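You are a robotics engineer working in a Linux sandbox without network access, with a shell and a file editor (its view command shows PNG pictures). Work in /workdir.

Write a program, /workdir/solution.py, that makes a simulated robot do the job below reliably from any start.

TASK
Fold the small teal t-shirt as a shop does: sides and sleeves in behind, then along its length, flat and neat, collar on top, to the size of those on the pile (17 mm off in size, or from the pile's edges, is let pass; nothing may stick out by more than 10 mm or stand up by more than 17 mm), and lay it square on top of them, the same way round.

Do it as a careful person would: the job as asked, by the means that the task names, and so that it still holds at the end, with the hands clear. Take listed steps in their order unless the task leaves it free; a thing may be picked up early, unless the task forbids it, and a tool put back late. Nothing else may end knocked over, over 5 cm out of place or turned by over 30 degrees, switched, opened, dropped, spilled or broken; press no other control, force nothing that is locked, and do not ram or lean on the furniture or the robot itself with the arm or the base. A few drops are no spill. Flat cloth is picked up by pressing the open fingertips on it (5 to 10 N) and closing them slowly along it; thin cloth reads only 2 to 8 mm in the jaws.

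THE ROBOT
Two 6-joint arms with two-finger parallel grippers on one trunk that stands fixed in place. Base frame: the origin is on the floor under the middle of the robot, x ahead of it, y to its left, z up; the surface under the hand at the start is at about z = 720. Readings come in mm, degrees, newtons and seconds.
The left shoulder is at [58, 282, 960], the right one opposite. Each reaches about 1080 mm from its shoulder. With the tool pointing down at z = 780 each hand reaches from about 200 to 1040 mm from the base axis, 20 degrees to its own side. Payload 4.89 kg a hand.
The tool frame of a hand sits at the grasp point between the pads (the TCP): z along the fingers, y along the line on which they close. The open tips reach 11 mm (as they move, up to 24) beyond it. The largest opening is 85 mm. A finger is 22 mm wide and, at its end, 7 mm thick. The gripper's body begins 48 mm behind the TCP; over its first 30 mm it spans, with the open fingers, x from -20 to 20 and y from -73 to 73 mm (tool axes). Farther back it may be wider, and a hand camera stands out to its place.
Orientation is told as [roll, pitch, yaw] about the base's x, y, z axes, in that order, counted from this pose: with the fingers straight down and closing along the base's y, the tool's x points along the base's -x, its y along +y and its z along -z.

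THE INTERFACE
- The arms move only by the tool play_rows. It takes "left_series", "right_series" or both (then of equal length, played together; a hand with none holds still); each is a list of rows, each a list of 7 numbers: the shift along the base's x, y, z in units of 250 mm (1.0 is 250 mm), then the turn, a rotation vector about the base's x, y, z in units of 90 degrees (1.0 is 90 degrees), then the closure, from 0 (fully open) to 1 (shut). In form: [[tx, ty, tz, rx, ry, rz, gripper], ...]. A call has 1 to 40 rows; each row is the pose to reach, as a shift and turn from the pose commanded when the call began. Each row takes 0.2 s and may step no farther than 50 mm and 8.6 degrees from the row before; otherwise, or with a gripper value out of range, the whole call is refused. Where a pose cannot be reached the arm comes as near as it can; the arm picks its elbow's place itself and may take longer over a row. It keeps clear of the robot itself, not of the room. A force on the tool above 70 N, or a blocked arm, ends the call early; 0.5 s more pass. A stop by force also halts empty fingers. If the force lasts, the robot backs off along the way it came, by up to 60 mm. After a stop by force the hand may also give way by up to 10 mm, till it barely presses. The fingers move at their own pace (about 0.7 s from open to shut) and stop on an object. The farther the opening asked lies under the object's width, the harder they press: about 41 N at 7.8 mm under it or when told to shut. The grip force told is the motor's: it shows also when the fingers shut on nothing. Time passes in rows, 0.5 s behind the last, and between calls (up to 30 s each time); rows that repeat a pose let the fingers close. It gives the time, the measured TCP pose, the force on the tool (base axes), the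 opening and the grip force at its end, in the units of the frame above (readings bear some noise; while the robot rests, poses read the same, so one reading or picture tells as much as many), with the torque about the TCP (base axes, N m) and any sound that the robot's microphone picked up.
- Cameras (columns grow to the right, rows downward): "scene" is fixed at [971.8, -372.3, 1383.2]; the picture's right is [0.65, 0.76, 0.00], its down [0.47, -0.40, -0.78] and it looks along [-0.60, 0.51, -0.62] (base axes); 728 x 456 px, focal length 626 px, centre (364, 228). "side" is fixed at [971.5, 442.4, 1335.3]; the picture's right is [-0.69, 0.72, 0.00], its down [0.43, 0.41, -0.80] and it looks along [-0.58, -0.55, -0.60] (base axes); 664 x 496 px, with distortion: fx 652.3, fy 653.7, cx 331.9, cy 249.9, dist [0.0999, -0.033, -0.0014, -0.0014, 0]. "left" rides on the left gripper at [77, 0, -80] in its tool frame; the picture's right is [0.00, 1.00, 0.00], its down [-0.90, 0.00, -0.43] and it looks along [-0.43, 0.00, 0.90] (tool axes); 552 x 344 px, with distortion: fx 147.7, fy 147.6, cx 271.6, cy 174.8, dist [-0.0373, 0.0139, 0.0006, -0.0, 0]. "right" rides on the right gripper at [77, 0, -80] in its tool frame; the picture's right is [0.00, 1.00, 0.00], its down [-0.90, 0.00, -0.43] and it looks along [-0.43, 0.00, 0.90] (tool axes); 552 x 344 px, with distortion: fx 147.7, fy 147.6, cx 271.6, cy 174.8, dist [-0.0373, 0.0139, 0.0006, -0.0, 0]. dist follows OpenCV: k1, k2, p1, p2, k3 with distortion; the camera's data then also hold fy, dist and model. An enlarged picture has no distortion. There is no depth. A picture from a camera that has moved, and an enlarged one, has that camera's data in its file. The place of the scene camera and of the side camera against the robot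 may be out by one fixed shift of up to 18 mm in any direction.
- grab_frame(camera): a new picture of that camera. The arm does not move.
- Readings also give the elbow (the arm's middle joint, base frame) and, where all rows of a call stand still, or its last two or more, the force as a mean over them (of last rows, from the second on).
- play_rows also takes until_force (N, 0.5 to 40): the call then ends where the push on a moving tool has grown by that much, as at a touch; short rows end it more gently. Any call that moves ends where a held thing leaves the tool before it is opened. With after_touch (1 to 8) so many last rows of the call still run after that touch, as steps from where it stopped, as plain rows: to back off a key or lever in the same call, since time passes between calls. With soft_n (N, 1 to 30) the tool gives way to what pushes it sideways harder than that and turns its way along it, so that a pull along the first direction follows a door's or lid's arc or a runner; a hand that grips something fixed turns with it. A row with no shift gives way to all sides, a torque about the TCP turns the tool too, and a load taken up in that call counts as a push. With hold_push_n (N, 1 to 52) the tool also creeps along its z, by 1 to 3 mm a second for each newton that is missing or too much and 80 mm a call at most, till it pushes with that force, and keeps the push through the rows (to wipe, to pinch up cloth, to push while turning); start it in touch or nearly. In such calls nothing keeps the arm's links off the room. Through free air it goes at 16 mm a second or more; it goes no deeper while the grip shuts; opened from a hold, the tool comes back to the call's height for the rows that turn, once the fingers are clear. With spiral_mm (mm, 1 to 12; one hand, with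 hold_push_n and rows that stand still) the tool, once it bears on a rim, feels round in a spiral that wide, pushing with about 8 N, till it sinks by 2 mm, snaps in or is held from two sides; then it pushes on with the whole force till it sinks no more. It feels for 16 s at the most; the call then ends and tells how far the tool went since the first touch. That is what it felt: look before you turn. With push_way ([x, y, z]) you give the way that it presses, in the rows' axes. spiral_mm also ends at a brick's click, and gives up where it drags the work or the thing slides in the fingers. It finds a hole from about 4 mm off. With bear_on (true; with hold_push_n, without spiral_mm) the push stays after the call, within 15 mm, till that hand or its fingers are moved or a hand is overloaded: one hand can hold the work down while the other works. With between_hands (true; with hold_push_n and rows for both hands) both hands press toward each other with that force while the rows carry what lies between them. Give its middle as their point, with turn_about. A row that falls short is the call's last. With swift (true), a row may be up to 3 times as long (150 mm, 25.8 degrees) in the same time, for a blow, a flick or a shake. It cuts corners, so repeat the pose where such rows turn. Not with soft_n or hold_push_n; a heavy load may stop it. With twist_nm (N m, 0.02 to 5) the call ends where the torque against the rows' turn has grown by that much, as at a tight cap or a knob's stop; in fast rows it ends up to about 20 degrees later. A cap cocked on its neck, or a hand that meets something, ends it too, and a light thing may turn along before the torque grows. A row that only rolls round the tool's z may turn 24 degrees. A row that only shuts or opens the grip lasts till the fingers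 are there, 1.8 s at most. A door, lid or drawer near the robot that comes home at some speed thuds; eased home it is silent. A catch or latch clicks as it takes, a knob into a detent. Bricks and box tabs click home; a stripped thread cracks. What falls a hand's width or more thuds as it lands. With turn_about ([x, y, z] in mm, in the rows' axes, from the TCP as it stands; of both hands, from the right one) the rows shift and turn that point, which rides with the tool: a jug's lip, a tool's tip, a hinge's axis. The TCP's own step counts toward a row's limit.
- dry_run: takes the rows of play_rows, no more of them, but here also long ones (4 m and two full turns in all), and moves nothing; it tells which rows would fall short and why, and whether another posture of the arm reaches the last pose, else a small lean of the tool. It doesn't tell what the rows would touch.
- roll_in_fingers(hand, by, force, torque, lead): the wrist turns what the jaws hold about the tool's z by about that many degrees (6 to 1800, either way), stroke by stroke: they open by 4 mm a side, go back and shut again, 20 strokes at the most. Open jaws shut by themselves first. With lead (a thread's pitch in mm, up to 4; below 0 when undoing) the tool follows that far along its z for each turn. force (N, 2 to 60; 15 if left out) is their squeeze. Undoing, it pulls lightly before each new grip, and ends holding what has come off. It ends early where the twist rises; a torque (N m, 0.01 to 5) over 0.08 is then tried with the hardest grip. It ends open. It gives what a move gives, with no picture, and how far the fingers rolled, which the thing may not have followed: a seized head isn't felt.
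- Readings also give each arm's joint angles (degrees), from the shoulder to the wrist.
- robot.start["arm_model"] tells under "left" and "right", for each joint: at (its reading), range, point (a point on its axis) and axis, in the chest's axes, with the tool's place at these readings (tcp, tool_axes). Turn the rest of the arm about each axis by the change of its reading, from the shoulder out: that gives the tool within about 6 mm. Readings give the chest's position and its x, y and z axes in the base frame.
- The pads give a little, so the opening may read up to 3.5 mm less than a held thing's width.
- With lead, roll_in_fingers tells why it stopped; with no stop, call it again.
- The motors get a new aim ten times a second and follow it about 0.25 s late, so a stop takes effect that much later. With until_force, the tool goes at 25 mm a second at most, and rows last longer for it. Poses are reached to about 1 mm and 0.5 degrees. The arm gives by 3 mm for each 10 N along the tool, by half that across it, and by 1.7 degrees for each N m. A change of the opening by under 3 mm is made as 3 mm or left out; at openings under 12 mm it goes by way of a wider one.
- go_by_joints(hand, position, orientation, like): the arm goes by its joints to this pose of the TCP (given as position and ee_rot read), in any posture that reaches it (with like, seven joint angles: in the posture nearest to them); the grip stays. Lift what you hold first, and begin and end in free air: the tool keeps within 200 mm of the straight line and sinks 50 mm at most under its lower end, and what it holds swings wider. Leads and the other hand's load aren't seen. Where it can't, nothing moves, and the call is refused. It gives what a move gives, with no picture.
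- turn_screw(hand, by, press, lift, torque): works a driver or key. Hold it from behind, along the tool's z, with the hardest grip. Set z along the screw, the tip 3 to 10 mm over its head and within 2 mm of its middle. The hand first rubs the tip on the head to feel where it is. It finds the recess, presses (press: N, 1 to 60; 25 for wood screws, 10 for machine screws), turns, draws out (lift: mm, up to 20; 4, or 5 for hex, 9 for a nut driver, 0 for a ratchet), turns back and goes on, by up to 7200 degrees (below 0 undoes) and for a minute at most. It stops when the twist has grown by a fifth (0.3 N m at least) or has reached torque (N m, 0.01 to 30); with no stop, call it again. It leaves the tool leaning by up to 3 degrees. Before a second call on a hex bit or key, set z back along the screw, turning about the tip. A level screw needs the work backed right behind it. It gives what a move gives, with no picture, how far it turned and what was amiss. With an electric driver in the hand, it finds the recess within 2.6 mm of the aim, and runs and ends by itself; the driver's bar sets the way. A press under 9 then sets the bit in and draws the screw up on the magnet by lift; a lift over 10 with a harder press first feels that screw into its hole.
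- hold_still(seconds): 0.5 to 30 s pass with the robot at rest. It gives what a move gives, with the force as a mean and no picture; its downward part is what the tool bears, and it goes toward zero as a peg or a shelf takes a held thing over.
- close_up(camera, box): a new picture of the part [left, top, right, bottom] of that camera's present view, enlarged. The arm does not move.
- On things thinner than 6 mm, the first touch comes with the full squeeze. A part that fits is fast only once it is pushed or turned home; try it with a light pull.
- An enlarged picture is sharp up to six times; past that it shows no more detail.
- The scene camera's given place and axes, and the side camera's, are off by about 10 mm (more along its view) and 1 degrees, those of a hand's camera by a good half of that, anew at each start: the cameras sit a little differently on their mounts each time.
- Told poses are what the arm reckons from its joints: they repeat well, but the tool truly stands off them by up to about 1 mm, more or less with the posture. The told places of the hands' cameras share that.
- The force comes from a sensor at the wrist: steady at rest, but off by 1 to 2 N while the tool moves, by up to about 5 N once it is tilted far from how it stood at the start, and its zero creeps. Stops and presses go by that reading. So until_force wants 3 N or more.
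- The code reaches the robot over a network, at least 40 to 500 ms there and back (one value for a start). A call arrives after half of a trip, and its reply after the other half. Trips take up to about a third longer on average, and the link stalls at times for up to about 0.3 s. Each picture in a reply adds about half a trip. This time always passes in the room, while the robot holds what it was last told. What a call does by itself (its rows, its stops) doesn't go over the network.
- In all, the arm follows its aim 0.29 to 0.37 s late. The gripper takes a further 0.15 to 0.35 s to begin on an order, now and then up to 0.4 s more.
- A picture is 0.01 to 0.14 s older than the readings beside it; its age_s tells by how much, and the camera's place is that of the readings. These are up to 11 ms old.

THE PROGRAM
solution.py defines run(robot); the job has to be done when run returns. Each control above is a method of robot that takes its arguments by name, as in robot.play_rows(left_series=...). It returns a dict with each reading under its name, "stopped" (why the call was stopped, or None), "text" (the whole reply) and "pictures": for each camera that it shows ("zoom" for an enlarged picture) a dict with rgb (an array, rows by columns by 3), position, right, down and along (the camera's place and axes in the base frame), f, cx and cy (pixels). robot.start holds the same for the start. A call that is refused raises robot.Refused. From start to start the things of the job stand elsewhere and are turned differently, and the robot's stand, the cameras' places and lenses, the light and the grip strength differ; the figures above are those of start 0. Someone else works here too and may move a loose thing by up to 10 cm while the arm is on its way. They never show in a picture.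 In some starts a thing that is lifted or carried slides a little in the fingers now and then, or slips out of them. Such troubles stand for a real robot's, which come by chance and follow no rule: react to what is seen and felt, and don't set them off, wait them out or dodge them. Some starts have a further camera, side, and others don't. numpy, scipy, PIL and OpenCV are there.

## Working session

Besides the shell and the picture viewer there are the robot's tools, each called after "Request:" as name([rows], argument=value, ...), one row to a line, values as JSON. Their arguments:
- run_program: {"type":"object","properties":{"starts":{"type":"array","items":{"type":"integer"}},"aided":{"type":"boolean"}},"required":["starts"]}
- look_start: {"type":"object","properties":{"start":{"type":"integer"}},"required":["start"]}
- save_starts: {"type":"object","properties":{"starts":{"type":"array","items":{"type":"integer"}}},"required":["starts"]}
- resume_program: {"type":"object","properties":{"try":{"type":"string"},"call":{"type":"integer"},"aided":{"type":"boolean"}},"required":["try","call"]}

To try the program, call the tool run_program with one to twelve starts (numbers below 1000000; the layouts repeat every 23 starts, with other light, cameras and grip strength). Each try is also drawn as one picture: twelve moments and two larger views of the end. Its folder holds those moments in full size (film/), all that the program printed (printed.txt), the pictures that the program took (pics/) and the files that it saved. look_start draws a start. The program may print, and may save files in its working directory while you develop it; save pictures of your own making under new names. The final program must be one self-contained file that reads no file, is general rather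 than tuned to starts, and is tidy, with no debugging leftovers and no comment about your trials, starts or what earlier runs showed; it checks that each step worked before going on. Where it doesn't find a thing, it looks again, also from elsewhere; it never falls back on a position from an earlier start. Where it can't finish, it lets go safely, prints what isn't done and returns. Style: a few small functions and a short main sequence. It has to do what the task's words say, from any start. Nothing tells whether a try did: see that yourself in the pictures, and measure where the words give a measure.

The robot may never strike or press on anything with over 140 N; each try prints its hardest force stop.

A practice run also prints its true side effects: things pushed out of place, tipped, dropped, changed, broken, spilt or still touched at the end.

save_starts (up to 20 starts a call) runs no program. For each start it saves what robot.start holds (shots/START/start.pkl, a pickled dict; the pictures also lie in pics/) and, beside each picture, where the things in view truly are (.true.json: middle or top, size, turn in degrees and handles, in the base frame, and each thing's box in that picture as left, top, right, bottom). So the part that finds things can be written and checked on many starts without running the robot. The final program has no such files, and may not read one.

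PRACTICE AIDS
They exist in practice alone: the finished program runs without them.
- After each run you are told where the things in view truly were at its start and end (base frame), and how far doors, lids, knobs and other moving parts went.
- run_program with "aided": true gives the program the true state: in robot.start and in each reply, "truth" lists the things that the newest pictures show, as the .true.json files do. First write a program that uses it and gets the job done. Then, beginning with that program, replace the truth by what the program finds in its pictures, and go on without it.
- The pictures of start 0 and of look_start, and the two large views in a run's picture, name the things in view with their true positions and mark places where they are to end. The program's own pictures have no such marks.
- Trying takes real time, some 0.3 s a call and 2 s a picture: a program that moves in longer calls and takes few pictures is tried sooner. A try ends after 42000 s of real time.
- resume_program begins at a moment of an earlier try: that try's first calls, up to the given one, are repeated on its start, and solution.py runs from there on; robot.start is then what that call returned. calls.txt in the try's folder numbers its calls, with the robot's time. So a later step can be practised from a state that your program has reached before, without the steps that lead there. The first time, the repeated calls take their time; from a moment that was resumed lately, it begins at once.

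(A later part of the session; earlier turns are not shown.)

```bash
cd /workdir/dev; cat p_act.py
```

```text
# ---------------------------------------------------------------- looking

def parked(hand):
    return pose((250, 385 * SIDE[hand]), 300, gap=OPEN)


def approach(arms, spots):
    """Brings hands to these poses from above, once the other hand, unless it holds cloth, has gone aside."""
    ways = {hand: [arms.raised(hand, 90)] + [parked(hand)] * 3 for hand in HANDS if arms.at[hand][6] > 0}
    arms.move({**ways, **{hand: [arms.raised(hand, 90)] * 2 + [spot] * 2 for hand, spot in spots.items()}})


def view_from(arms, hand, spot):
    approach(arms, {hand: spot})
    return arms.picture(hand)


def look(arms, centre, hand=None, z=6, height=385):
    """The shirt's points, seen from above a place, or else from places round it."""
    for shift in [(0, 0), (-120, 0), (120, 0), (0, -150), (0, 150)]:
        spot = pose(np.add(centre, shift), height, gap=OPEN)
        eye = hand or max(HANDS, key=lambda h: arms.spare_reach(h, spot)[0])
        arms.last_view = view_from(arms, eye, spot)
        points = shirt_points(arms, arms.last_view, z)
        if points is not None:
            return points
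    raise Failed('the teal shirt is nowhere to be seen')


def look_at_pile(arms, centre, height):
    for shift in [(0, 40), (-90, 90), (90, 90), (0, 160)]:
        arms.last_view = view_from(arms, 'right', pose(np.add(centre, shift), 380, gap=OPEN))
        found = pile_points(arms, arms.last_view, height - RIM)
        if found:
            return pile_box(*found)
    raise Failed('the pile was not found')


def pile_height(arms, pictures):
    """How high the pile is, from where the rays to the middle of its top shirt meet."""
    found = [(arms.camera(picture)[0], pile_points(arms, picture, 50)) for picture in pictures]
    cameras, middles = np.array([(camera, [*pile_box(*top).centre, 50]) for camera, top in found if top]).swapaxes(0, 1)
    slopes = (middles - cameras) / (middles - cameras)[:, 2:]
    slopes -= slopes.mean(0)
    return 50 + RIM - (slopes * middles).sum() / ((slopes ** 2).sum() + 1e-4)


def first_look(arms):
    """Sets the table frame roughly, with the heap straight ahead; returns the heap's place."""
    pictures = [dict(arms.robot.start['pictures'][hand], hand=hand) for hand in HANDS]
    for yaw, lean in [(0, -20), (0, 20), (60, 0), (-60, 0), (0, 0)]:
        patches = [shirt_points(arms, p, 25, centre=(600, 0), half=(500, 800)) for p in pictures]
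        if any(patch is not None for patch in patches):
            heap = np.vstack([patch for patch in patches if patch is not None]).mean(0)
            edge = find_edge(arms, pictures, heap)
            if edge:
                arms.shift_frame(*edge)
                return np.array([np.linalg.norm(heap - edge[0]), 0])
        arms.move({hand: [pose(arms.at[hand], 385, yaw, (lean, 0), OPEN)] * 2 for hand in HANDS})
        pictures += [arms.picture(hand) for hand in HANDS]
    raise Failed("the shirt and the table's edge were not found")


def survey(arms):
    """Calibrates the cameras and sets the table frame; returns the heap's place, the pile's box and its height."""
    heap = first_look(arms)
    pictures = []
    for x, y, z, yaw, lean in [(-60, 215, 385, 0, 0), (0, 190, 330, -75, 0), (0, 230, 260, 0, 14), (0, 250, 340, 65, 0)]:
        arms.move({hand: [pose(heap + (x, y * SIDE[hand]), z, yaw * SIDE[hand], (lean, 0), OPEN)] * 2 for hand in HANDS})
        pictures += [arms.picture(hand) for hand in HANDS]
    calibrate(arms, pictures)
    edge = find_edge(arms, pictures, heap)
    if edge:
        arms.shift_frame(*edge)
    sightings = [found[0].mean(0) for found in (pile_points(arms, picture, 50) for picture in pictures) if found]
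    pile = look_at_pile(arms, np.median(sightings, 0) if sightings else (250, -350), 60)
    half = (abs(pile.axis[0]) * pile.width + abs(pile.axis[1]) * pile.length) / 2
    arms.wall[1] = table_end(arms, pictures[1::2], pile.centre[1] - half - 25) - WALL_GAP
    pictures += [arms.last_view, view_from(arms, 'right', pose(pile.centre + (0, 170), 350, gap=OPEN))]
    height = pile_height(arms, pictures)
    pile = look_at_pile(arms, pile.centre, height)
    leftmost = left_bound(arms, pictures[::2], 200) - SPAN / 2 - 25
    between_arms = (arms.base['left'][1] + arms.base['right'][1]) / 2
    lane = min(max(between_arms, pile.centre[1] + half + SPAN / 2 + 45), leftmost)
    arms.wall[1] -= lane
    arms.shift_frame((0, lane), 0)
    return heap - (0, lane), pile._replace(centre=pile.centre - (0, lane)), height


# ---------------------------------------------------------------- handling cloth

def over_edge(arms, hand, grip, bite):
    """The pose with the open fingertips pressed down, one on the table and one inside the cloth's edge."""
    z = np.interp(bite.gap, [30, 47], [-0.4, -1.4])
    middle = grip.edge - grip.outward * (bite.depth - bite.gap / 2)
    for swing in sorted(range(-75, 76, 15), key=lambda angle: abs(angle - 1)):
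        outward = toward(heading(grip.outward) + swing)
        slants = np.arange(-45, 45.1, 0.5)
        options = np.array([pose(middle, z, jaw_yaw(outward, grip.yaw), perp(outward) * slant + outward * (grip.lean @ outward - bite.tilt),
                                 bite.gap) for slant in slants])
        best = np.argmin(arms.shortfall(hand, options, 16) + np.abs(slants - grip.lean @ perp(outward)) / 9)
        if arms.spare_reach(hand, options[best])[0] > 10:
            return options[best] + pose(perp(outward) * np.clip(slants[best] / 2, -6, 6), 0)    # it stands on the fingers' corners
    raise Failed(f'the {hand} hand does not reach the cloth')


def seen_closely(arms, hand, grip):
    """The grip, set on the cloth's edge or corner as the hovering hand sees it."""
    points = shirt_points(arms, arms.picture(hand), centre=grip.edge, half=(70, 70), res=1.0)
    if points is not None:
        ahead, aside = (points - grip.edge) @ grip.outward, np.abs((points - grip.edge) @ perp(grip.outward))
        best = np.argmax(ahead - 0.9 * aside - 99 * (aside > 15))
        if -14 < ahead[best] < 30 and aside[best] <= 15:
            return grip._replace(edge=points[best])
    return grip


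def pinch(arms, grips, bite, refine=True):
    """Presses the open fingertips across the cloth's edge, shuts them and lifts a little; retries a miss."""
    if any(np.linalg.norm(a.edge - b.edge) < 80 for a, b in combinations(grips.values(), 2)):
        raise Mishap('the places to pinch lie too close together')
    for deeper in (0, 5, 10):
        approach(arms, {hand: over_edge(arms, hand, grip, bite) + pose((0, 0), 110) for hand, grip in grips.items()})
        down = {hand: over_edge(arms, hand, seen_closely(arms, hand, grip) if refine else grip,
                                bite._replace(depth=bite.depth + deeper, gap=bite.gap + deeper)) for hand, grip in grips.items()}
        if not arms.move({hand: [spot + pose((0, 0), 18), spot, spot] for hand, spot in down.items()}, step=[48, 11, 48]):
            continue
        ease = {hand: (-grip.outward * bite.shove, np.clip((arms.push(hand) - bite.force) * 0.33, -2.5, 3))
                for hand, grip in grips.items()}
        arms.move({hand: [arms.shifted(hand, xy, up), arms.shifted(hand, xy, up, 0), arms.shifted(hand, xy, 17, 0)]
                   for hand, (xy, up) in ease.items()})
        grips = {hand: grip for hand, grip in grips.items() if not arms.holds(hand)}
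        if not grips:
            return
    raise Mishap('the cloth could not be pinched')


def let_go(arms, onward, gap=28, up=70):
    """Opens the hands and draws them off the cloth, each along its own way."""
    arms.move({hand: [arms.shifted(hand, gap=gap), arms.shifted(hand, way * 26, 6, gap), arms.shifted(hand, way * 34, up, gap)]
               for hand, way in onward.items()})


def carry(arms, ways, step=48):
    """Moves hands that hold cloth, and checks that they got there and still hold it."""
    if not arms.move(ways, step):
        raise Failed('an arm was stopped while carrying the shirt')
    if not all(arms.holds(hand) for hand in ways):
        raise Mishap('the shirt slipped from the fingers')


def hang_and_lay(arms, span, goal, yaws):
    """Lifts the shirt clear, pulls it taut and drags it in over the table's edge; returns how far short it ended."""
    def abreast(*stations):
        return {hand: [pose((x, goal[1] + SIDE[hand] * span / 2), z, yaws[hand], (lean, 0)) for x, z, lean in stations]
                for hand in HANDS}

    carry(arms, {hand: [arms.raised(hand, 110), *way] for hand, way in abreast((0, 450, 0)).items()})
    arms.move({hand: [arms.shifted(hand, LEFT * SIDE[hand] * 60)] for hand in HANDS}, step=3, until_force=3)
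    span = arms.at['left'][1] - arms.at['right'][1] - 5
    last = goal[0]
    while last > 0 and not all(arms.reaches(hand, way[0], 36) for hand, way in abreast((last, 8, -15)).items()):
        last -= 10
    for out, low in [(-80, 110), (-70, 190), (-50, 260), (-10, 320), (50, 340)]:
        dip = [(out - 10, 380, 0), (out, low, 0), (out + 10 + low, 40, -15)]
        if arms.can_move(abreast(*dip)):
            break
    carry(arms, abreast(*dip, (last, 8, -15)))
    return goal[0] - last


def drag_on(arms, distance):
    """Finishes a lay that one arm cannot reach to: the other drags by the middle of the leading edge."""
    hand = max(HANDS, key=lambda h: arms.spare_reach(h, pose(arms.at[h], 0))[0])
    middle = (arms.at['left'][:2] + arms.at['right'][:2]) / 2
    let_go(arms, {hand: AHEAD}, 44)
    points = look(arms, middle + (-60, SIDE[hand] * 120), hand)
    pinch(arms, {hand: Grip(extreme(points[np.abs(points[:, 1] - middle[1]) < 8], AHEAD), AHEAD, -90 * SIDE[hand])}, HEM)
    let_go(arms, {OTHER[hand]: AHEAD}, 44)
    carry(arms, {hand: [pose(arms.at[hand][:2] + AHEAD * distance, 8, arms.at[hand][3], (-15, 0))]})
    let_go(arms, {hand: AHEAD}, 44)


def lay_out(arms, span, goal, yaws):
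    short = hang_and_lay(arms, span, goal, yaws)
    if short > 45:
        drag_on(arms, short)
    else:
        let_go(arms, {hand: AHEAD for hand in HANDS}, TUNE['lay_gap'], 150)


def turn_over(arms, targets, height, bow=(0, 0)):
    """Carries the held edges over in an arc, which may bow aside."""
    reach = max(np.linalg.norm(target[:2] - arms.at[hand][:2]) for hand, target in targets.items())
    share = np.linspace(0, 1, int(reach / 35) + 3)[1:, None]
    along, up = share / 2 + (1 - np.cos(np.pi * share)) / 4, pose(bow, height - 16) * np.abs(np.sin(np.pi * share)) ** 0.6
    carry(arms, {hand: list(arms.at[hand] + (target - arms.at[hand]) * along + up) for hand, target in targets.items()})


# ---------------------------------------------------------------- spreading

FACING = {hand: -90 * SIDE[hand] for hand in HANDS}


def take_heap(arms, points):
    """Pinches the two tips of the shirt that lie farthest apart, and returns the distance between the hands."""
    hull = cv2.convexHull(points.astype(np.float32))[:, 0]
    tips = sorted(max(combinations(hull, 2), key=lambda pair: np.linalg.norm(pair[0] - pair[1])), key=lambda tip: -tip[1])
    across = -perp(unit(tips[0] - tips[1]))
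    grips = {}
    for hand, tip, inset in zip(HANDS, tips, (20, 28)):
        middle = tip + inset * unit(points[np.linalg.norm(points - tip, axis=1) < 55].mean(0) - tip)
        grips[hand] = Grip(middle, across, heading(across) + FACING[hand], perp(across) * -8 * SIDE[hand])
    pinch(arms, grips, HEAP, refine=False)
    return np.linalg.norm(arms.at['left'][:2] - arms.at['right'][:2])


def open_up(arms, points):
    """Shakes the heap out by its tips, then by its sleeves, so that it lies open with the hem near."""
    hang_and_lay(arms, take_heap(arms, points), (400, 0), FACING)
    held = arms.at['left'][:2]
    let_go(arms, {'left': AHEAD}, 44)
    points = look(arms, (held[0] - 170, held[1] + 30), 'left')
    distance = np.linalg.norm(points - held, axis=1)
    sleeve = extreme(points[(distance > 130) & (distance < 205)], unit((-0.3, 1)))
    pinch(arms, {'left': Grip(sleeve + AHEAD * 12, LEFT, 0)}, LOOSE_SLEEVE)
    lay_out(arms, 370, (400, 0), FACING)


def hem_place(arms, pile):
    """Where the hem is to lie: far in but in easy reach, with the shirt clear of the pile."""
    def drawback(place):
        end, lane = place
        gap = min(clearance(pile, (x, lane - (SPAN / 2 if x < end - 250 else 165))) for x in range(0, end, 20))
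        strain = max(20 - arms.spare_reach(hand, pose((end + 10, lane + 85 * SIDE[hand]), 0))[0] for hand in HANDS)
        return (3 * max(0, 50 - gap) + np.interp(strain, [30, 110, 400], [0, 50, 1200])
                + np.interp(end, [390, 430, 480], [65, 20, 0]) - 0.1 * lane)

    return min(product(range(390, 481, 10), range(-100, 1, 10)), key=drawback)


def hem_corners(points, outward):
    """The corners of the edge that faces this way, by the side they lie on."""
    corners = {hand: extreme(points, outward + LEFT * SIDE[hand] * 0.8) for hand in HANDS}
    if not 250 < np.linalg.norm(corners['left'] - corners['right']) < 360:
        raise Mishap('the hem does not lie open')
    return corners


def lay_by_hem(arms, points, way, goal):
    """Takes the hem, which faces this way, by its corners and lays the shirt out again, collar near."""
    corners = hem_corners(points, way)
    along = unit(corners['left'] - corners['right'])
    outward = -perp(along) * way[0]
    pinch(arms, {hand: Grip(corners[hand] - along * SIDE[hand] * 16, outward, FACING[hand]) for hand in HANDS}, HEM)
    lay_out(arms, 260, goal, FACING)


def turn_by_hem(arms, points, goal):
    """Takes each near hem corner with the opposite hand and lays the shirt out again, collar near, same face up."""
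    corners = hem_corners(points, -AHEAD)
    outward = perp(unit(corners['left'] - corners['right']))
    first = max(HANDS, key=lambda h: arms.spare_reach(h, pose(corners[h] + AHEAD * 250, 0))[0]
                + arms.spare_reach(OTHER[h], pose(corners[h], 0))[0])
    second, side = OTHER[first], SIDE[first]
    inward = perp(outward) * -side
    pinch(arms, {first: Grip(corners[second] + inward * 16, outward, -90 * side)}, HEM._replace(**TUNE['hem']))
    start = arms.at[first]
    carry(arms, {first: [pose(corners[first] + toward(heading(-inward) + side * angle) * radius, z, start[3] + side * angle)
                         for angle, radius, z in [(12, 265, 70), (45, 230, 130), (85, 230, 120)]]})
    near = shirt_points(arms, view_from(arms, second, pose(corners[first], 150, -90 * side, gap=32)),
                        centre=corners[first], half=(90, 90), res=1.0)
    corner = corners[first] if near is None else extreme(near, outward + inward * 0.6)
    pinch(arms, {second: Grip(corner - inward * 16, outward, -90 * side)}, HEM._replace(**TUNE['hem']))
    middle = (arms.at[first][:2] + arms.at[second][:2]) / 2
    carry(arms, {hand: [pose(middle + toward(side * angle) * 115 * (1 if hand == first else -1), z, side * yaw)
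                        for angle, z, yaw in [(0, 200, 0 if hand == first else -40), (45, 380, 45), (90, 450, 90)]]
                 for hand in HANDS})
    lay_out(arms, 260, goal, dict.fromkeys(HANDS, 90 * side))


def body_box(points):
    """The flat shirt's box, its axis from the middle of the hem end to the middle of the collar."""
    box = fit_box(points, -AHEAD, (0.1, 0.5))
    stations = np.array([-0.3 * box.length, box.length / 2 - 20])
    middle = profile(points, box.centre, box.axis, stations).mean(1)
    slope = np.diff(middle)[0] / np.diff(stations)[0]
    return box._replace(centre=box.centre + perp(box.axis) * (middle[0] - slope * stations[0]),
                        axis=unit(box.axis + slope * perp(box.axis)))


def lies_flat(points):
    """Whether the outline is that of a spread t-shirt with the collar near."""
    body = body_box(points)
    widths = np.diff(profile(points, body.centre, body.axis, np.array([-0.4, -0.1, 0.22, 0.48]) * body.length))[:, 0]
    return (body.axis[0] < -0.97 and 420 < body.length < 465 and widths[:2].min() > 285
            and widths[2] > 315 and widths[3] < 180)


def body_area(points):
    body = body_box(points)
    return 4 * (np.abs((points - body.centre) @ perp(body.axis)) < 160).sum()


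def spread(arms, heap, pile):
    """Brings the shirt to lie flat and face down, collar near; returns its points."""
    goal = hem_place(arms, pile)
    open_up(arms, look(arms, heap, z=8, height=330))
    points = look(arms, (220, 0))
    if shows_print(arms, arms.last_view):
        lay_by_hem(arms, points, -AHEAD, goal)
    else:
        turn_by_hem(arms, points, goal)
    for tries_left in (2, 1, 0):
        points = look(arms, (goal[0] - 200, goal[1]))
        if shows_print(arms, arms.last_view):
            raise Mishap('the shirt lies face up')
        if lies_flat(points) and (body_area(points) > AREA or not tries_left):
            return points
        if tries_left:
            lay_by_hem(arms, points, AHEAD, goal)
    raise Mishap('the shirt does not lie flat')


# ---------------------------------------------------------------- folding

def side_bound(points, body, hand, station):
    """How far out the cloth reaches on this hand's side, at a distance from the collar's end."""
    bounds = profile(points, body.centre, body.axis, body.length / 2 - station + np.arange(-15, 16, 5))
    return abs(np.median(bounds[:, int(hand == 'right')]))


def fold_side(arms, flat, points, hand, crease, pile):
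    """Turns one side over, first by its edge, then by its sleeve, to a crease so far from the flat shirt's middle."""
    def place(station, out):
        return body.centre + body.axis * (body.length / 2 - station) + outward * out

    def station_of(cloth):
        return (place(0, 0) - cloth) @ body.axis

    def sleeve_tip(cloth, beyond=0):
        return extreme(cloth[(station_of(cloth) > beyond) & (station_of(cloth) < 200)], outward + body.axis / 5)

    body = body_box(flat)
    outward = -perp(body.axis) * SIDE[hand]
    station = body.length - TUNE['station']
    edge = side_bound(points, body, hand, station)
    pinch(arms, {hand: Grip(place(station, edge), outward, 0)}, SIDE_EDGE._replace(**TUNE['edge']))
    target = place(station - TUNE['edge_slack'], 2 * crease - edge + SIDE_EDGE.depth + TUNE['edge_roll'])
    turn_over(arms, {hand: pose(target, 16, arms.at[hand][3], outward * TUNE['edge_lean'])}, TUNE['edge_arc'])
    let_go(arms, {hand: -outward})

    points = look(arms, body.centre, hand)
    dragged = np.clip(station_of(sleeve_tip(points)) - station_of(sleeve_tip(flat)), 15, 58)
    tip = sleeve_tip(points, TUNE['sleeve_at'] + min(dragged, 50))
    inset = max(0, 52 - clearance(pile, tip))
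    pinch(arms, {hand: Grip(tip - outward * inset, outward, 0)}, SLEEVE._replace(**TUNE['sleeve']), refine=not inset)
    span = (arms.at[hand][:2] - body.centre) @ outward
    station = station_of(arms.at[hand][:2]) - dragged + np.interp(span + inset, [180, 200], TUNE['e'])
    target = pose(place(station, 2 * crease - span + TUNE['sleeve_short']), 24, arms.at[hand][3])
    turn_over(arms, {hand: target}, TUNE['arc'], -body.axis * dragged * TUNE['bow'])
    for gain, lean in [(1.5, 0), (2, TUNE['sleeve_lean'])]:
        near = shirt_points(arms, arms.wide_picture(hand), centre=place(120, crease), half=(130, 70), res=1.0)
        excess = 0 if near is None else side_bound(near, body, hand, 85) - crease
        target = target + pose(-outward * np.clip(gain * excess, 0, 40), 0, 0, outward * lean)
        carry(arms, {hand: [target]})
    let_go(arms, {hand: -outward})


def fold_sides(arms, flat, pile):
    """Folds both sides in, to the pile's width; returns the strip's points."""
    body, crease = body_box(flat), (pile.width - TUNE['narrower']) / 2
    fold_side(arms, flat, flat, 'left', crease, pile)
    points = look(arms, body.centre)
    done = np.mean([side_bound(points, body, 'left', station) for station in (70, 110, 150)])
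    fold_side(arms, flat, points, 'right', crease + np.clip((crease - done) / 2, -5, 4), pile)
    points = look(arms, body.centre, z=10)
    if np.ptp(points @ perp(fit_box(points, -AHEAD).axis)) > pile.width + 60:
        raise Mishap('the sides did not stay folded')
    return points


def fold_length(arms, points, pile):
    """Turns the hem over onto the collar end; returns the packet's box, its axis toward the crease."""
    strip = fit_box(points, -AHEAD, (0.5, 0.87))
    sideways = {hand: -perp(strip.axis) * SIDE[hand] for hand in HANDS}
    crease = strip.centre + strip.axis * (strip.length / 2 - pile.length - TUNE['short'])
    middle = np.median(profile(points, strip.centre, strip.axis, np.arange(30, 131, 20) - strip.length / 2).mean(1))
    across = (points - strip.centre) @ perp(strip.axis) - middle
    pinch(arms, {hand: Grip(extreme(points[np.abs(across + SIDE[hand] * TUNE['straight']) < 5], -strip.axis),
                            -strip.axis, FACING[hand], way * -9) for hand, way in sideways.items()}, STRIP._replace(**TUNE['corner']))
    apart = (arms.at['left'][:2] - arms.at['right'][:2]) @ sideways['left']
    turn_over(arms, {hand: pose(crease + strip.axis * ((crease - arms.at[hand][:2]) @ strip.axis) + way * apart / 2, TUNE['length_z'],
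                                arms.at[hand][3], strip.axis * -TUNE['length_lean'] - way * 9)
                     for hand, way in sideways.items()}, TUNE['length_arc'])
    let_go(arms, dict.fromkeys(HANDS, strip.axis))
    along = (look(arms, strip.centre + strip.axis * strip.length / 4, z=14, height=300) - strip.centre) @ strip.axis
    ends = np.percentile(along, (1, 99.9)) + [-3, 2]
    if ends[1] - ends[0] > pile.length + 60:
        raise Mishap('the length fold did not hold')
    return Box(strip.centre + strip.axis * ends.mean(), -strip.axis, ends[1] - ends[0], strip.width)


# ---------------------------------------------------------------- stacking

def crease_pose(arms, hand, box, along, z, pitch, hold):
    """A pose on the crease. Reach and room are gained by pitching about it, as any other turn would skew the layers."""
    skew = hold.skew * toward(np.interp(z, [90, 125], [0, 90]))
    place = box.centre + box.axis * (along - skew[0]) + perp(box.axis) * hold.across
    pitch = min(pitch, hold.pitch)
    pitches = np.arange(pitch - 15, np.interp(z, [0, 220], [46, 77]), 1.5)
    turns = (Rotation.from_euler('ZYX', [(heading(box.axis), -option, hold.slant) for option in pitches], degrees=True)
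             * Rotation.from_euler('z', FACING[hand], degrees=True))
    options = np.array([pose(place, z + skew[1], *attitude(turn)) for turn in turns])
    return options[np.argmin(arms.shortfall(hand, options) + np.abs(pitches - pitch) / 9)]


def laying_way(arms, hand, pile, height, length, hold, lack=0):
    """The poses that hang the shirt's ends over the pile's far edge and draw its crease to the near one."""
    far, near = pile.length / 2 + TUNE['far'] - 1.3 * lack, TUNE['fin'] - length / 2
    return np.array([crease_pose(arms, hand, pile, along, height + up, pitch, hold) for along, up, pitch in [
        (far - 60, 260, 20), (far, 255, 20), (far, 185 + min(50, 2 * lack), 20),
        (near + 140, 165, 25), (near + 75, 90, 35), (near + 28, 26, 45), (near, 20, 45)]])


def crease_grip(packet, hand, hold):
    return Grip(packet.centre + packet.axis * packet.length / 2 + perp(packet.axis) * hold.across, packet.axis,
                heading(packet.axis) + FACING[hand], perp(packet.axis) * hold.slant)


def choose_holds(arms, packet, pile, height):
    """How the hands hold the crease, slanted as little as lets them lay it; also how much reach or room each lacks."""
    def best(hand, *choices):
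        options = [hold._replace(slant=over_edge(arms, hand, crease_grip(packet, hand, hold), CREASE)[4:6] @ perp(packet.axis))
                   for hold in starmap(Hold, product(*choices))]
        lacks = [arms.shortfall(hand, laying_way(arms, hand, pile, height, pile.length, hold)).max() for hold in options]
        return min(zip(options, lacks), key=lambda option: option[1] - option[0].pitch + abs(option[0].across) / 99)

    right, cramped = best('right', range(5, -29, -3), (45, 3), (-TUNE['hold'],))
    left, lack = best('left', np.arange(np.clip(right.slant - 10, -30, -5), -31, -3), (right.pitch,), (TUNE['hold'], 78))
    note('   = hold', round(right.slant), right.pitch, round(cramped), round(left.slant), left.across, round(lack))
    return {'left': left, 'right': right}, {'left': lack, 'right': cramped}


def slide_pile(arms, pile, height, shift):
    """Slides the whole pile a little, with the fingertips pressed on its middle."""
    spot = pose(pile.centre - shift / 2, height, heading(pile.axis), gap=OPEN)
    approach(arms, {'right': spot + pose((0, 0), 60)})
    arms.move({'right': [spot + pose((0, 0), 25)]})
    arms.move({'right': [spot + pose((0, 0), -25)]}, step=3, until_force=3)
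    arms.move({'right': [arms.at['right']] * 4 + [arms.shifted('right', shift)]}, step=8, hold_push_n=8)
    arms.resync('right')
    arms.move({'right': [arms.shifted('right', up=60)]})
    return look_at_pile(arms, pile.centre + shift, height)


def bring_in_reach(arms, packet, pile, height):
    """Finds the pile again, and slides it a little where an arm lacks the reach or the room to lay the shirt on it."""
    pile = look_at_pile(arms, pile.centre, height)
    lack = choose_holds(arms, packet, pile, height)[1]
    wanted = unit(arms.base['left'][:2] - pile.centre) * lack['left'] + LEFT * lack['right']
    goal = pile.centre + unit(wanted) * min(np.linalg.norm(wanted) + 8, NUDGE)
    for _ in range(2):
        if np.linalg.norm(wanted) > 12 and np.linalg.norm(goal - pile.centre) > 8:
            pile = slide_pile(arms, pile, height, goal - pile.centre)
    return pile


def stack(arms, packet, pile, height):
    """Lifts the folded shirt by its crease and lays it on the pile from the far edge, so that the collar comes on top."""
    holds, lack = choose_holds(arms, packet, pile, height)
    pinch(arms, {hand: crease_grip(packet, hand, hold) for hand, hold in holds.items()}, CREASE._replace(**TUNE['crease']), refine=False)
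    middle = np.mean([arms.at[hand][:2] for hand in HANDS], 0)
    holds = {hand: Hold(arms.at[hand][4:6] @ perp(packet.axis), hold.pitch, (arms.at[hand][:2] - packet.centre) @ perp(packet.axis),
                        (arms.at[hand][:2] - middle) @ packet.axis) for hand, hold in holds.items()}
    carry(arms, {hand: [crease_pose(arms, hand, packet, along, height + up, 0, hold) for along, up in [(80, 70), (30, 190), (30, 260)]]
                 for hand, hold in holds.items()}, 35)
    aim = pile._replace(centre=pile.centre + perp(pile.axis) * min(10, lack['right'] / 4))    # a cramped hand leans and sways the cloth
    carry(arms, {hand: list(laying_way(arms, hand, aim, height, packet.length, hold, lack['left'])) for hand, hold in holds.items()},
          [35, 35, 20] + [22] * 4)
    let_go(arms, dict.fromkeys(HANDS, -pile.axis), 26)
    return holds


def pat(arms, pile, height, holds):
    """Presses the corners of the crease down."""
    spots = {hand: crease_pose(arms, hand, pile, TUNE['pat_in'] - pile.length / 2, height, 12,
                               Hold(hold.slant, hold.pitch, SIDE[hand] * (pile.width / 2 - TUNE['pat_in']))) + pose((0, 0), 0, gap=12)
             for hand, hold in holds.items()}
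    arms.move({hand: [spot + pose((0, 0), up) for up in (75, 40, TUNE['pat_z'], TUNE['pat_z'])] for hand, spot in spots.items()}, step=[48, 48, 12, 12])
    arms.move({hand: [spot + pose((0, 0), 80), spot + pose(pile.axis * 60 + LEFT * 60, 150)] for hand, spot in spots.items()})


def check_result(arms, pile, height):
    points = look(arms, pile.centre + (0, 30), 'right', z=height + 12, height=380) - pile.centre
    for way, size in [(pile.axis, pile.length), (perp(pile.axis), pile.width)]:
        ends = np.percentile(points @ way, (0.1, 99.9))
        if max(abs(ends[1] - ends[0] - size), *np.abs(np.abs(ends) - size / 2)) > TOLERANCE:
            raise Failed("the shirt lies on the pile, but is off the pile's size or edges")
    if not shows_print(arms, arms.last_view):
        raise Failed('the shirt lies on the pile, but not with its front on top')


def withdraw(arms):
    """Sets down what the hands still hold and takes them clear."""
    holding = [hand for hand in HANDS if arms.at[hand][6] == 0]
    if holding:
        middle = np.mean([arms.at[hand][:2] for hand in holding], 0)
        if min(arms.at[hand][2] for hand in holding) > 120:
            arms.move({hand: [arms.shifted(hand, (200, 0) - middle, up) for up in (0, 60 - arms.at[hand][2])] for hand in holding})
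        arms.move({hand: [arms.shifted(hand, gap=40)] * 2 for hand in holding})
    arms.move({hand: [arms.raised(hand, 150), parked(hand)] for hand in HANDS})


def fold(arms, heap, pile):
    """Spreads and folds the shirt, beginning anew after a mishap; returns the packet's box."""
    for tries_left in (1, 0):
        try:
            return fold_length(arms, fold_sides(arms, spread(arms, heap, pile), pile), pile)
        except Mishap as problem:
            if not tries_left:
                raise
            print('Beginning anew:', problem)
            withdraw(arms)
            heap = look(arms, (220, 0)).mean(0)


def run(robot):
    arms = Arms(robot)
    try:
        heap, pile, height = survey(arms)
        packet = fold(arms, heap, pile)
        pile = bring_in_reach(arms, packet, pile, height)
        holds = stack(arms, packet, pile, height)
        pat(arms, pile, height, holds)
        check_result(arms, pile, height)
    except (Failed, robot.Refused) as problem:
        print('Not done:', problem)
    withdraw(arms)
```

```bash
cd /workdir/dev; cat tail.py; cat end.py lk.py lg.sh; ls ../runs | tail -15; for s in 27 41 64; do echo == $s; cat ../runs/023_start$s/printed.txt | tail -5; done
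```

```text
# ================================================================ dev only
import time, json, traceback, inspect
TUNE = dict(hem={}, edge={}, sleeve={}, corner={}, crease={}, lay_gap=32, station=55, edge_slack=4, edge_roll=-13, edge_lean=25, edge_arc=50,
            sleeve_at=100, sleeve_short=20, e=[-5, 3], far=25, arc=80, bow=0.4, sleeve_lean=45, narrower=18, straight=52, short=2, length_z=26, length_lean=35, length_arc=140,
            hold=66, fin=24, pat_in=20, pat_z=9)
VARIANTS = {}
#VARIANTS#
_T0 = time.time()
_ARMS = []


def note(*a):
    with open('log.txt', 'a') as f:
        print(*a, file=f)


class Spy:
    def __init__(s, robot):
        s.r, s.start, s.Refused, s.n, s.last = robot, robot.start, robot.Refused, 0, None
        s.truth(robot.start)

    def truth(s, r):
        for t in r.get('truth', []) or []:
            if 'teal' in t['name'] and _ARMS:
                L = lambda p: np.round(_ARMS[0].local(p)).astype(int).tolist()
                line = f"      T {[L(p) for p in t.get('own_corners', [])]} neck {L(t['neck']) if 'neck' in t else None} open {t.get('lies_open')} top {t.get('top_z')}"
                if line != s.last:
                    note(line)
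                s.last = line

    def __getattr__(s, name):
        def call(**k):
            r = getattr(s.r, name)(**k)
            s.n += 1
            who = '>'.join(f.function for f in inspect.stack()[1:7][::-1] if f.function not in ('g', '<lambda>', 'carried', 'laid', 'turned', 'move', 'run', '_run', 'carry', 'picture', '<module>', '<listcomp>', '<dictcomp>'))
            if name == 'play_rows':
                a = _ARMS[0]
                keep = a.reading, dict(a.at)
                a.reading = r
                out = []
                for h in HANDS:
                    if h + '_series' in k:
                        a.resync(h)
                        out.append(f"{h[0]}{np.round(a.at[h][:6]).astype(int).tolist()} F{r[h + '_force']} w{r[h + '_grip_width']}".replace(', ', ' '))
                a.reading, a.at = keep
                note(f"{s.n} [{time.time() - _T0:.0f}s t={r['t']:.1f}] {who}", *out, (r['stopped'] or '')[:60],
                     [l[:150] for l in r['text'].split('\n') if 'short' in l] or '')
            elif name == 'dry_run':
                note(s.n, 'dry', r['text'][:130])
            else:
                note(s.n, name, k.get('camera'), who)
            s.truth(r)
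            return r
        return call


_init, _run = Arms.__init__, run


def _spy_init(s, robot):
    _ARMS[:] = [s]
    _init(s, robot)


Arms.__init__ = _spy_init
_shift = Arms.shift_frame


def _spy_shift(s, *a):
    _shift(s, *a)
    note('FRAME', json.dumps([s.origin.round(1).tolist(), round(float(s.turn.as_rotvec(degrees=True)[2]), 2),
                              {h: m.round(2).tolist() for h, m in s.mount.items()}]))


Arms.shift_frame = _spy_shift


def _tell(name):
    f = globals()[name]

    def g(*a, **k):
        r = f(*a, **k)
        with np.printoptions(precision=2, suppress=True):
            note('   =', name, str(r).replace('array', '').replace('np.float64', '')[:260])
        return r
    globals()[name] = g


for _n in ('survey', 'look_at_pile', 'hem_place', 'lies_flat', 'body_area', 'hem_corners', 'seen_closely', 'hang_and_lay', 'side_bound', 'table_end', 'pile_height'):
    _tell(_n)


def _shot():
    r = _ARMS[0].robot
    r.grab_frame(camera='side' if 'side' in r.start['pictures'] else 'scene')


def _zoom(point, size=260):
    a = _ARMS[0]
    for cam in ('scene', 'side'):
        c = a.robot.start['pictures'].get(cam)
        if c and 'position' in c:
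            d = a.turn.apply(point) + a.origin - c['position']
            u, v, w = [d @ np.array(c[k]) for k in ('right', 'down', 'along')]
            x, y, r = c['cx'] + c['f'] * u / w, c['cy'] + c['f'] * v / w, c['f'] * size / w
            H, W = c['rgb'].shape[:2]
            box = [int(max(0, x - r)), int(max(0, y - r * .8)), int(min(W, x + r)), int(min(H, y + r * .8))]
            if box[2] - box[0] > 40 and box[3] - box[1] > 40:
                try:
                    a.robot.close_up(camera=cam, box=box)
                except Exception as e:
                    note('zoom', e)


_carry = carry


def carry(arms, ways, *a):
    _carry(arms, ways, *a)
    who = [f.function for f in inspect.stack()[1:3]]
    if 'stack' in who and arms.at['left'][2] < 150:
        p = np.mean([arms.at[h][:3] for h in ways], 0)
        _zoom(np.r_[p[:2] + (60 * (p[2] < 120), 0), max(p[2] - 110, 40)], 200)


_stack, _pat, _fold_side = stack, pat, fold_side


def print(*a):
    note('PRINT', *a)


def note(*a):
    with open('log.txt', 'a') as f:
        f.write(' '.join(map(str, a)) + '\n')


def _stereo(arms, pile, height):
    for dx, dy in ((35, 75), (35, -5), (-35, 35)):
        spot = pose(pile.centre + (dx + 15, dy), height + 200, gap=OPEN)
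        view_from(arms, 'right', spot)


def fold_side(arms, flat, points, hand, crease, pile):
    with np.printoptions(precision=3, suppress=True):
        note('   = body', body_box(flat), hand, round(crease, 1))
    _fold_side(arms, flat, points, hand, crease, pile)


def stack(arms, packet, pile, height):
    note('   = packet', packet, pile, height)
    return _stack(arms, packet, pile, height)


def pat(arms, pile, height, holds):
    _pat(arms, pile, height, holds)
    _stereo(arms, pile, height)
    arms.move({h: [parked(h)] for h in HANDS})
    _zoom(np.r_[pile.centre, height], 170)


def run(robot):
    key = tuple(round(x) for h in HANDS for x in robot.start[h + '_position'])
    TUNE.update(VARIANTS.get(key, {}))
    note('KEY', key, VARIANTS.get(key, {}))
    try:
        globals().get('experiment', _run)(Spy(robot))
    except Exception:
        note(traceback.format_exc())


def resumed(robot, frame):
    """Arms for a resumed try."""
    robot.start = dict(robot.start, pictures={h: dict(f=147.7, cx=271.6, cy=174.8) for h in HANDS + ('side',)})
    arms = Arms(robot)
    arms.mount = {h: np.array(m) for h, m in frame[2].items()}
    arms.shift_frame(frame[0][:2], frame[1])
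    for h in HANDS:
        w = robot.start[h + '_grip_width']
        arms.at[h][6] = 0 if w < 15 else min(w, OPEN)
    return arms
import sys
from fin import *
exec(open('p_act.py').read())
def last_pile(L):
    m=re.findall(r'= look_at_pile Box\(centre=\((.*?)\), axis=\((.*?)\), length=\((.*?)\), width=\((.*?)\)\)',L)[-1]
    return Box(*[np.array(eval(x)) for x in m])
if __name__=='__main__':
  run=sys.argv[1]; S=sys.argv[2:] or sorted([d.split('start')[1] for d in glob.glob(f'../runs/{run}_start*')],key=int); ims=[]
  for s in S:
    d=f'../runs/{run}_start{s}'; a,P=pics(d); L=open(d+'/log.txt').read(); m=packet_of(L)
    fn=[p for p in P if 'check_result' in p[1]][-1:]
    if not fn: print(s,'no end',re.findall('PRINT.*',L)); continue
    h=m[-1]; pile=last_pile(L); b=framed(a,pile.centre,pile.axis); p=fn[0]
    pts=shirt_points(b,dict(load(p[2]),hand=p[3]),h+12,centre=(0,0),half=(170,150),res=1.0)
    x=np.percentile(pts[:,0],(.03,99.97)); y=np.percentile(pts[:,1],(.03,99.97))
    pr=profile(pts,np.zeros(2),AHEAD,[-85,-40,0,40,75])
    sh=[pts[abs(pts[:,1]-c)<3][:,0].max() for c in(72,-72)]
    out='s%-3s size %3.0f x %3.0f | near %3.0f far %3.0f left %3.0f right %3.0f | L %s R %s shoulders %3.0f %3.0f'%(s,np.ptp(x),np.ptp(y),-x[0]-114.5,x[1]-114.5,y[1]-94.5,-y[0]-94.5,(pr[:,1]-94.5).round().astype(int),(-pr[:,0]-94.5).round().astype(int),*sh)
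    t=re.findall(r'^      T (\[\[.*?\]\]) neck (\[.*?\]) open \S+ top (\S+)',L,re.M)
    if t:
        Q=np.array(eval(t[-1][0])+[eval(t[-1][1])],float); F=lambda q:'(%d %d)'%((q[:2]-pile.centre)@pile.axis,(q[:2]-pile.centre)@perp(pile.axis))
        out+=' hem '+F(Q[0])+F(Q[1])+' neck '+F(Q[4])+' top %d'%(float(t[-1][2])-782)
    print(out)
    im=tile(b,p[2],p[3],(0,0),(150,125),0.8,h+12,f's{s}',0); cv2.rectangle(im,(156-118,187-143),(156+118,187+143),(255,255,255),1); ims.append(im)
  mont(ims,6,'v.png',(312,375))
import sys,re,glob,json,os
from p_base import *
from vis import load
from mont import mont
import pickle
def arms_of(d):
    L=open(d+'/log.txt').read(); o,ang,m=json.loads(re.findall(r'FRAME (.*)',L)[-1])
    a=Arms.__new__(Arms); a.origin=np.array(o); a.turn=Rotation.from_euler('z',ang,degrees=True); a.mount={h:np.array(v) for h,v in m.items()}
    return a,L
def pics(d,pat='look>view_from'):
    a,L=arms_of(d); Z=sorted(glob.glob(d+'/pics/*_zoom.png')); C=re.findall(r'^(\d+) close_up (\w+) (.*)$',L,re.M)
    Z=Z[len(Z)-len(C):]
    return a,[(int(n),who,f,h) for (n,h,who),f in zip(C,Z) if re.search(pat,who)]
def tile(a,f,h,centre=(220,0),half=(300,300),res=2,z=6,label='',step=100):
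    rgb,grid=top_view(a,dict(load(f),hand=h),z,centre,half,res); g=rgb[is_teal(rgb)]
    im=np.clip(rgb*(150/np.percentile(g[:,1],70) if len(g)>50 else 1),0,255).astype(np.uint8)
    if step:
        im[np.abs((grid[:,0,0]+res/2)%step)<res,::6]=255; im[::6,np.abs((grid[0,:,1]+res/2)%step)<res]=255
    im=im[::-1,::-1,::-1].copy(); cv2.putText(im,label,(2,im.shape[0]-4),0,.4,(0,255,255)); return im
if __name__=='__main__':
    run=sys.argv[1]; idx=[int(i) for i in sys.argv[2].split(',')]; res=float(sys.argv[3]); cols=int(sys.argv[4]); S=sys.argv[5:] or sorted([d.split('start')[1] for d in glob.glob(f'../runs/{run}_start*')],key=int)
    ims=[]
    for s in S:
        a,P=pics(f'../runs/{run}_start{s}')
        for i in idx:
            ims.append(tile(a,P[i][2],P[i][3],res=res,label=f's{s} #{P[i][0]}') if -len(P)<=i<len(P) else np.zeros((10,10,3),np.uint8))
    mont(ims,cols,'v.png',(int(600/res),)*2)
#!/bin/bash
f=/workdir/runs/$1/log.txt; [ -f $f ] || f=$(ls /workdir/runs/$1*/log.txt|head -1)
sed 's/\[\[//;s/\]\]//;s/, / /g;s/np.float64//g' $f | grep -v -e close_up -e seen_closely -e KEY -e FRAME -e grab_frame -e 'view_from' -e ' dry ' | cut -c1-170
022_start38
022_start43
022_start44
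023_start24
023_start25
023_start27
023_start29
023_start36
023_start39
023_start40
023_start41
023_start42
023_start45
023_start64
023_start66
== 27
== 41
== 64
```

```bash
cd /workdir/dev; python3 end.py 023
```

```text
s24  size 237 x 191 | near   2 far   6 left  -4 right   6 | L [-8 -4 -4 -6 -6] R [-4 -4  0  6  6] shoulders 111 105 hem (99 41)(74 -49) neck (114 4) top 39
s25  size 236 x 183 | near  -2 far  10 left  -6 right  -0 | L [-4 -4 -4 -4 -6] R [-2 -2 -2  0 -2] shoulders 117 120 hem (90 1)(63 -30) neck (117 0) top 43
27 no end ['PRINT Beginning anew: the shirt slipped from the fingers', 'PRINT Not done: the hem does not lie open']
s29  size 225 x 178 | near  -2 far  -2 left  -6 right  -4 | L [-10 -10  -6  -6  -8] R [-6 -6 -6 -4 -4] shoulders 105 109 hem (79 9)(78 -30) neck (104 0) top 37
s36  size 224 x 200 | near -10 far   4 left   6 right   6 | L [-6 -2  0  4  6] R [0 2 2 4 6] shoulders 114 111 hem (109 38)(107 -39) neck (100 4) top 34
s39  size 229 x 190 | near  -6 far   6 left  -8 right  10 | L [ -6 -10 -12 -14 -16] R [-2 -2  4 10 10] shoulders 110 108 hem (85 12)(84 -51) neck (110 -14) top 37
s40  size 228 x 193 | near  -8 far   8 left  10 right  -6 | L [-2  0  4 10 12] R [-6 -6 -8 -6 -8] shoulders 113 123 hem (80 46)(64 -31) neck (121 5) top 34
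41 no end ['PRINT Not done: the left hand does not reach the cloth']
s42  size 227 x 195 | near  -2 far  -0 left  -1 right   8 | L [ -8 -12  -8  -4   0] R [-8 -4  0  4  8] shoulders 107 107 hem (105 47)(78 -28) neck (106 -5) top 31
s45  size 234 x 197 | near  -2 far   6 left   2 right   6 | L [-2 -4 -4  2  4] R [-2  0  2  6  6] shoulders 110 111 hem (104 47)(84 -48) neck (113 0) top 33
64 no end ['PRINT Not done: the left hand does not reach the cloth']
s66  size 226 x 185 | near  -8 far   4 left   2 right  -6 | L [-16  -8  -4   2   4] R [-10  -8  -6  -6  -8] shoulders 115 110 hem (100 20)(90 -25) neck (108 18) top 36
```

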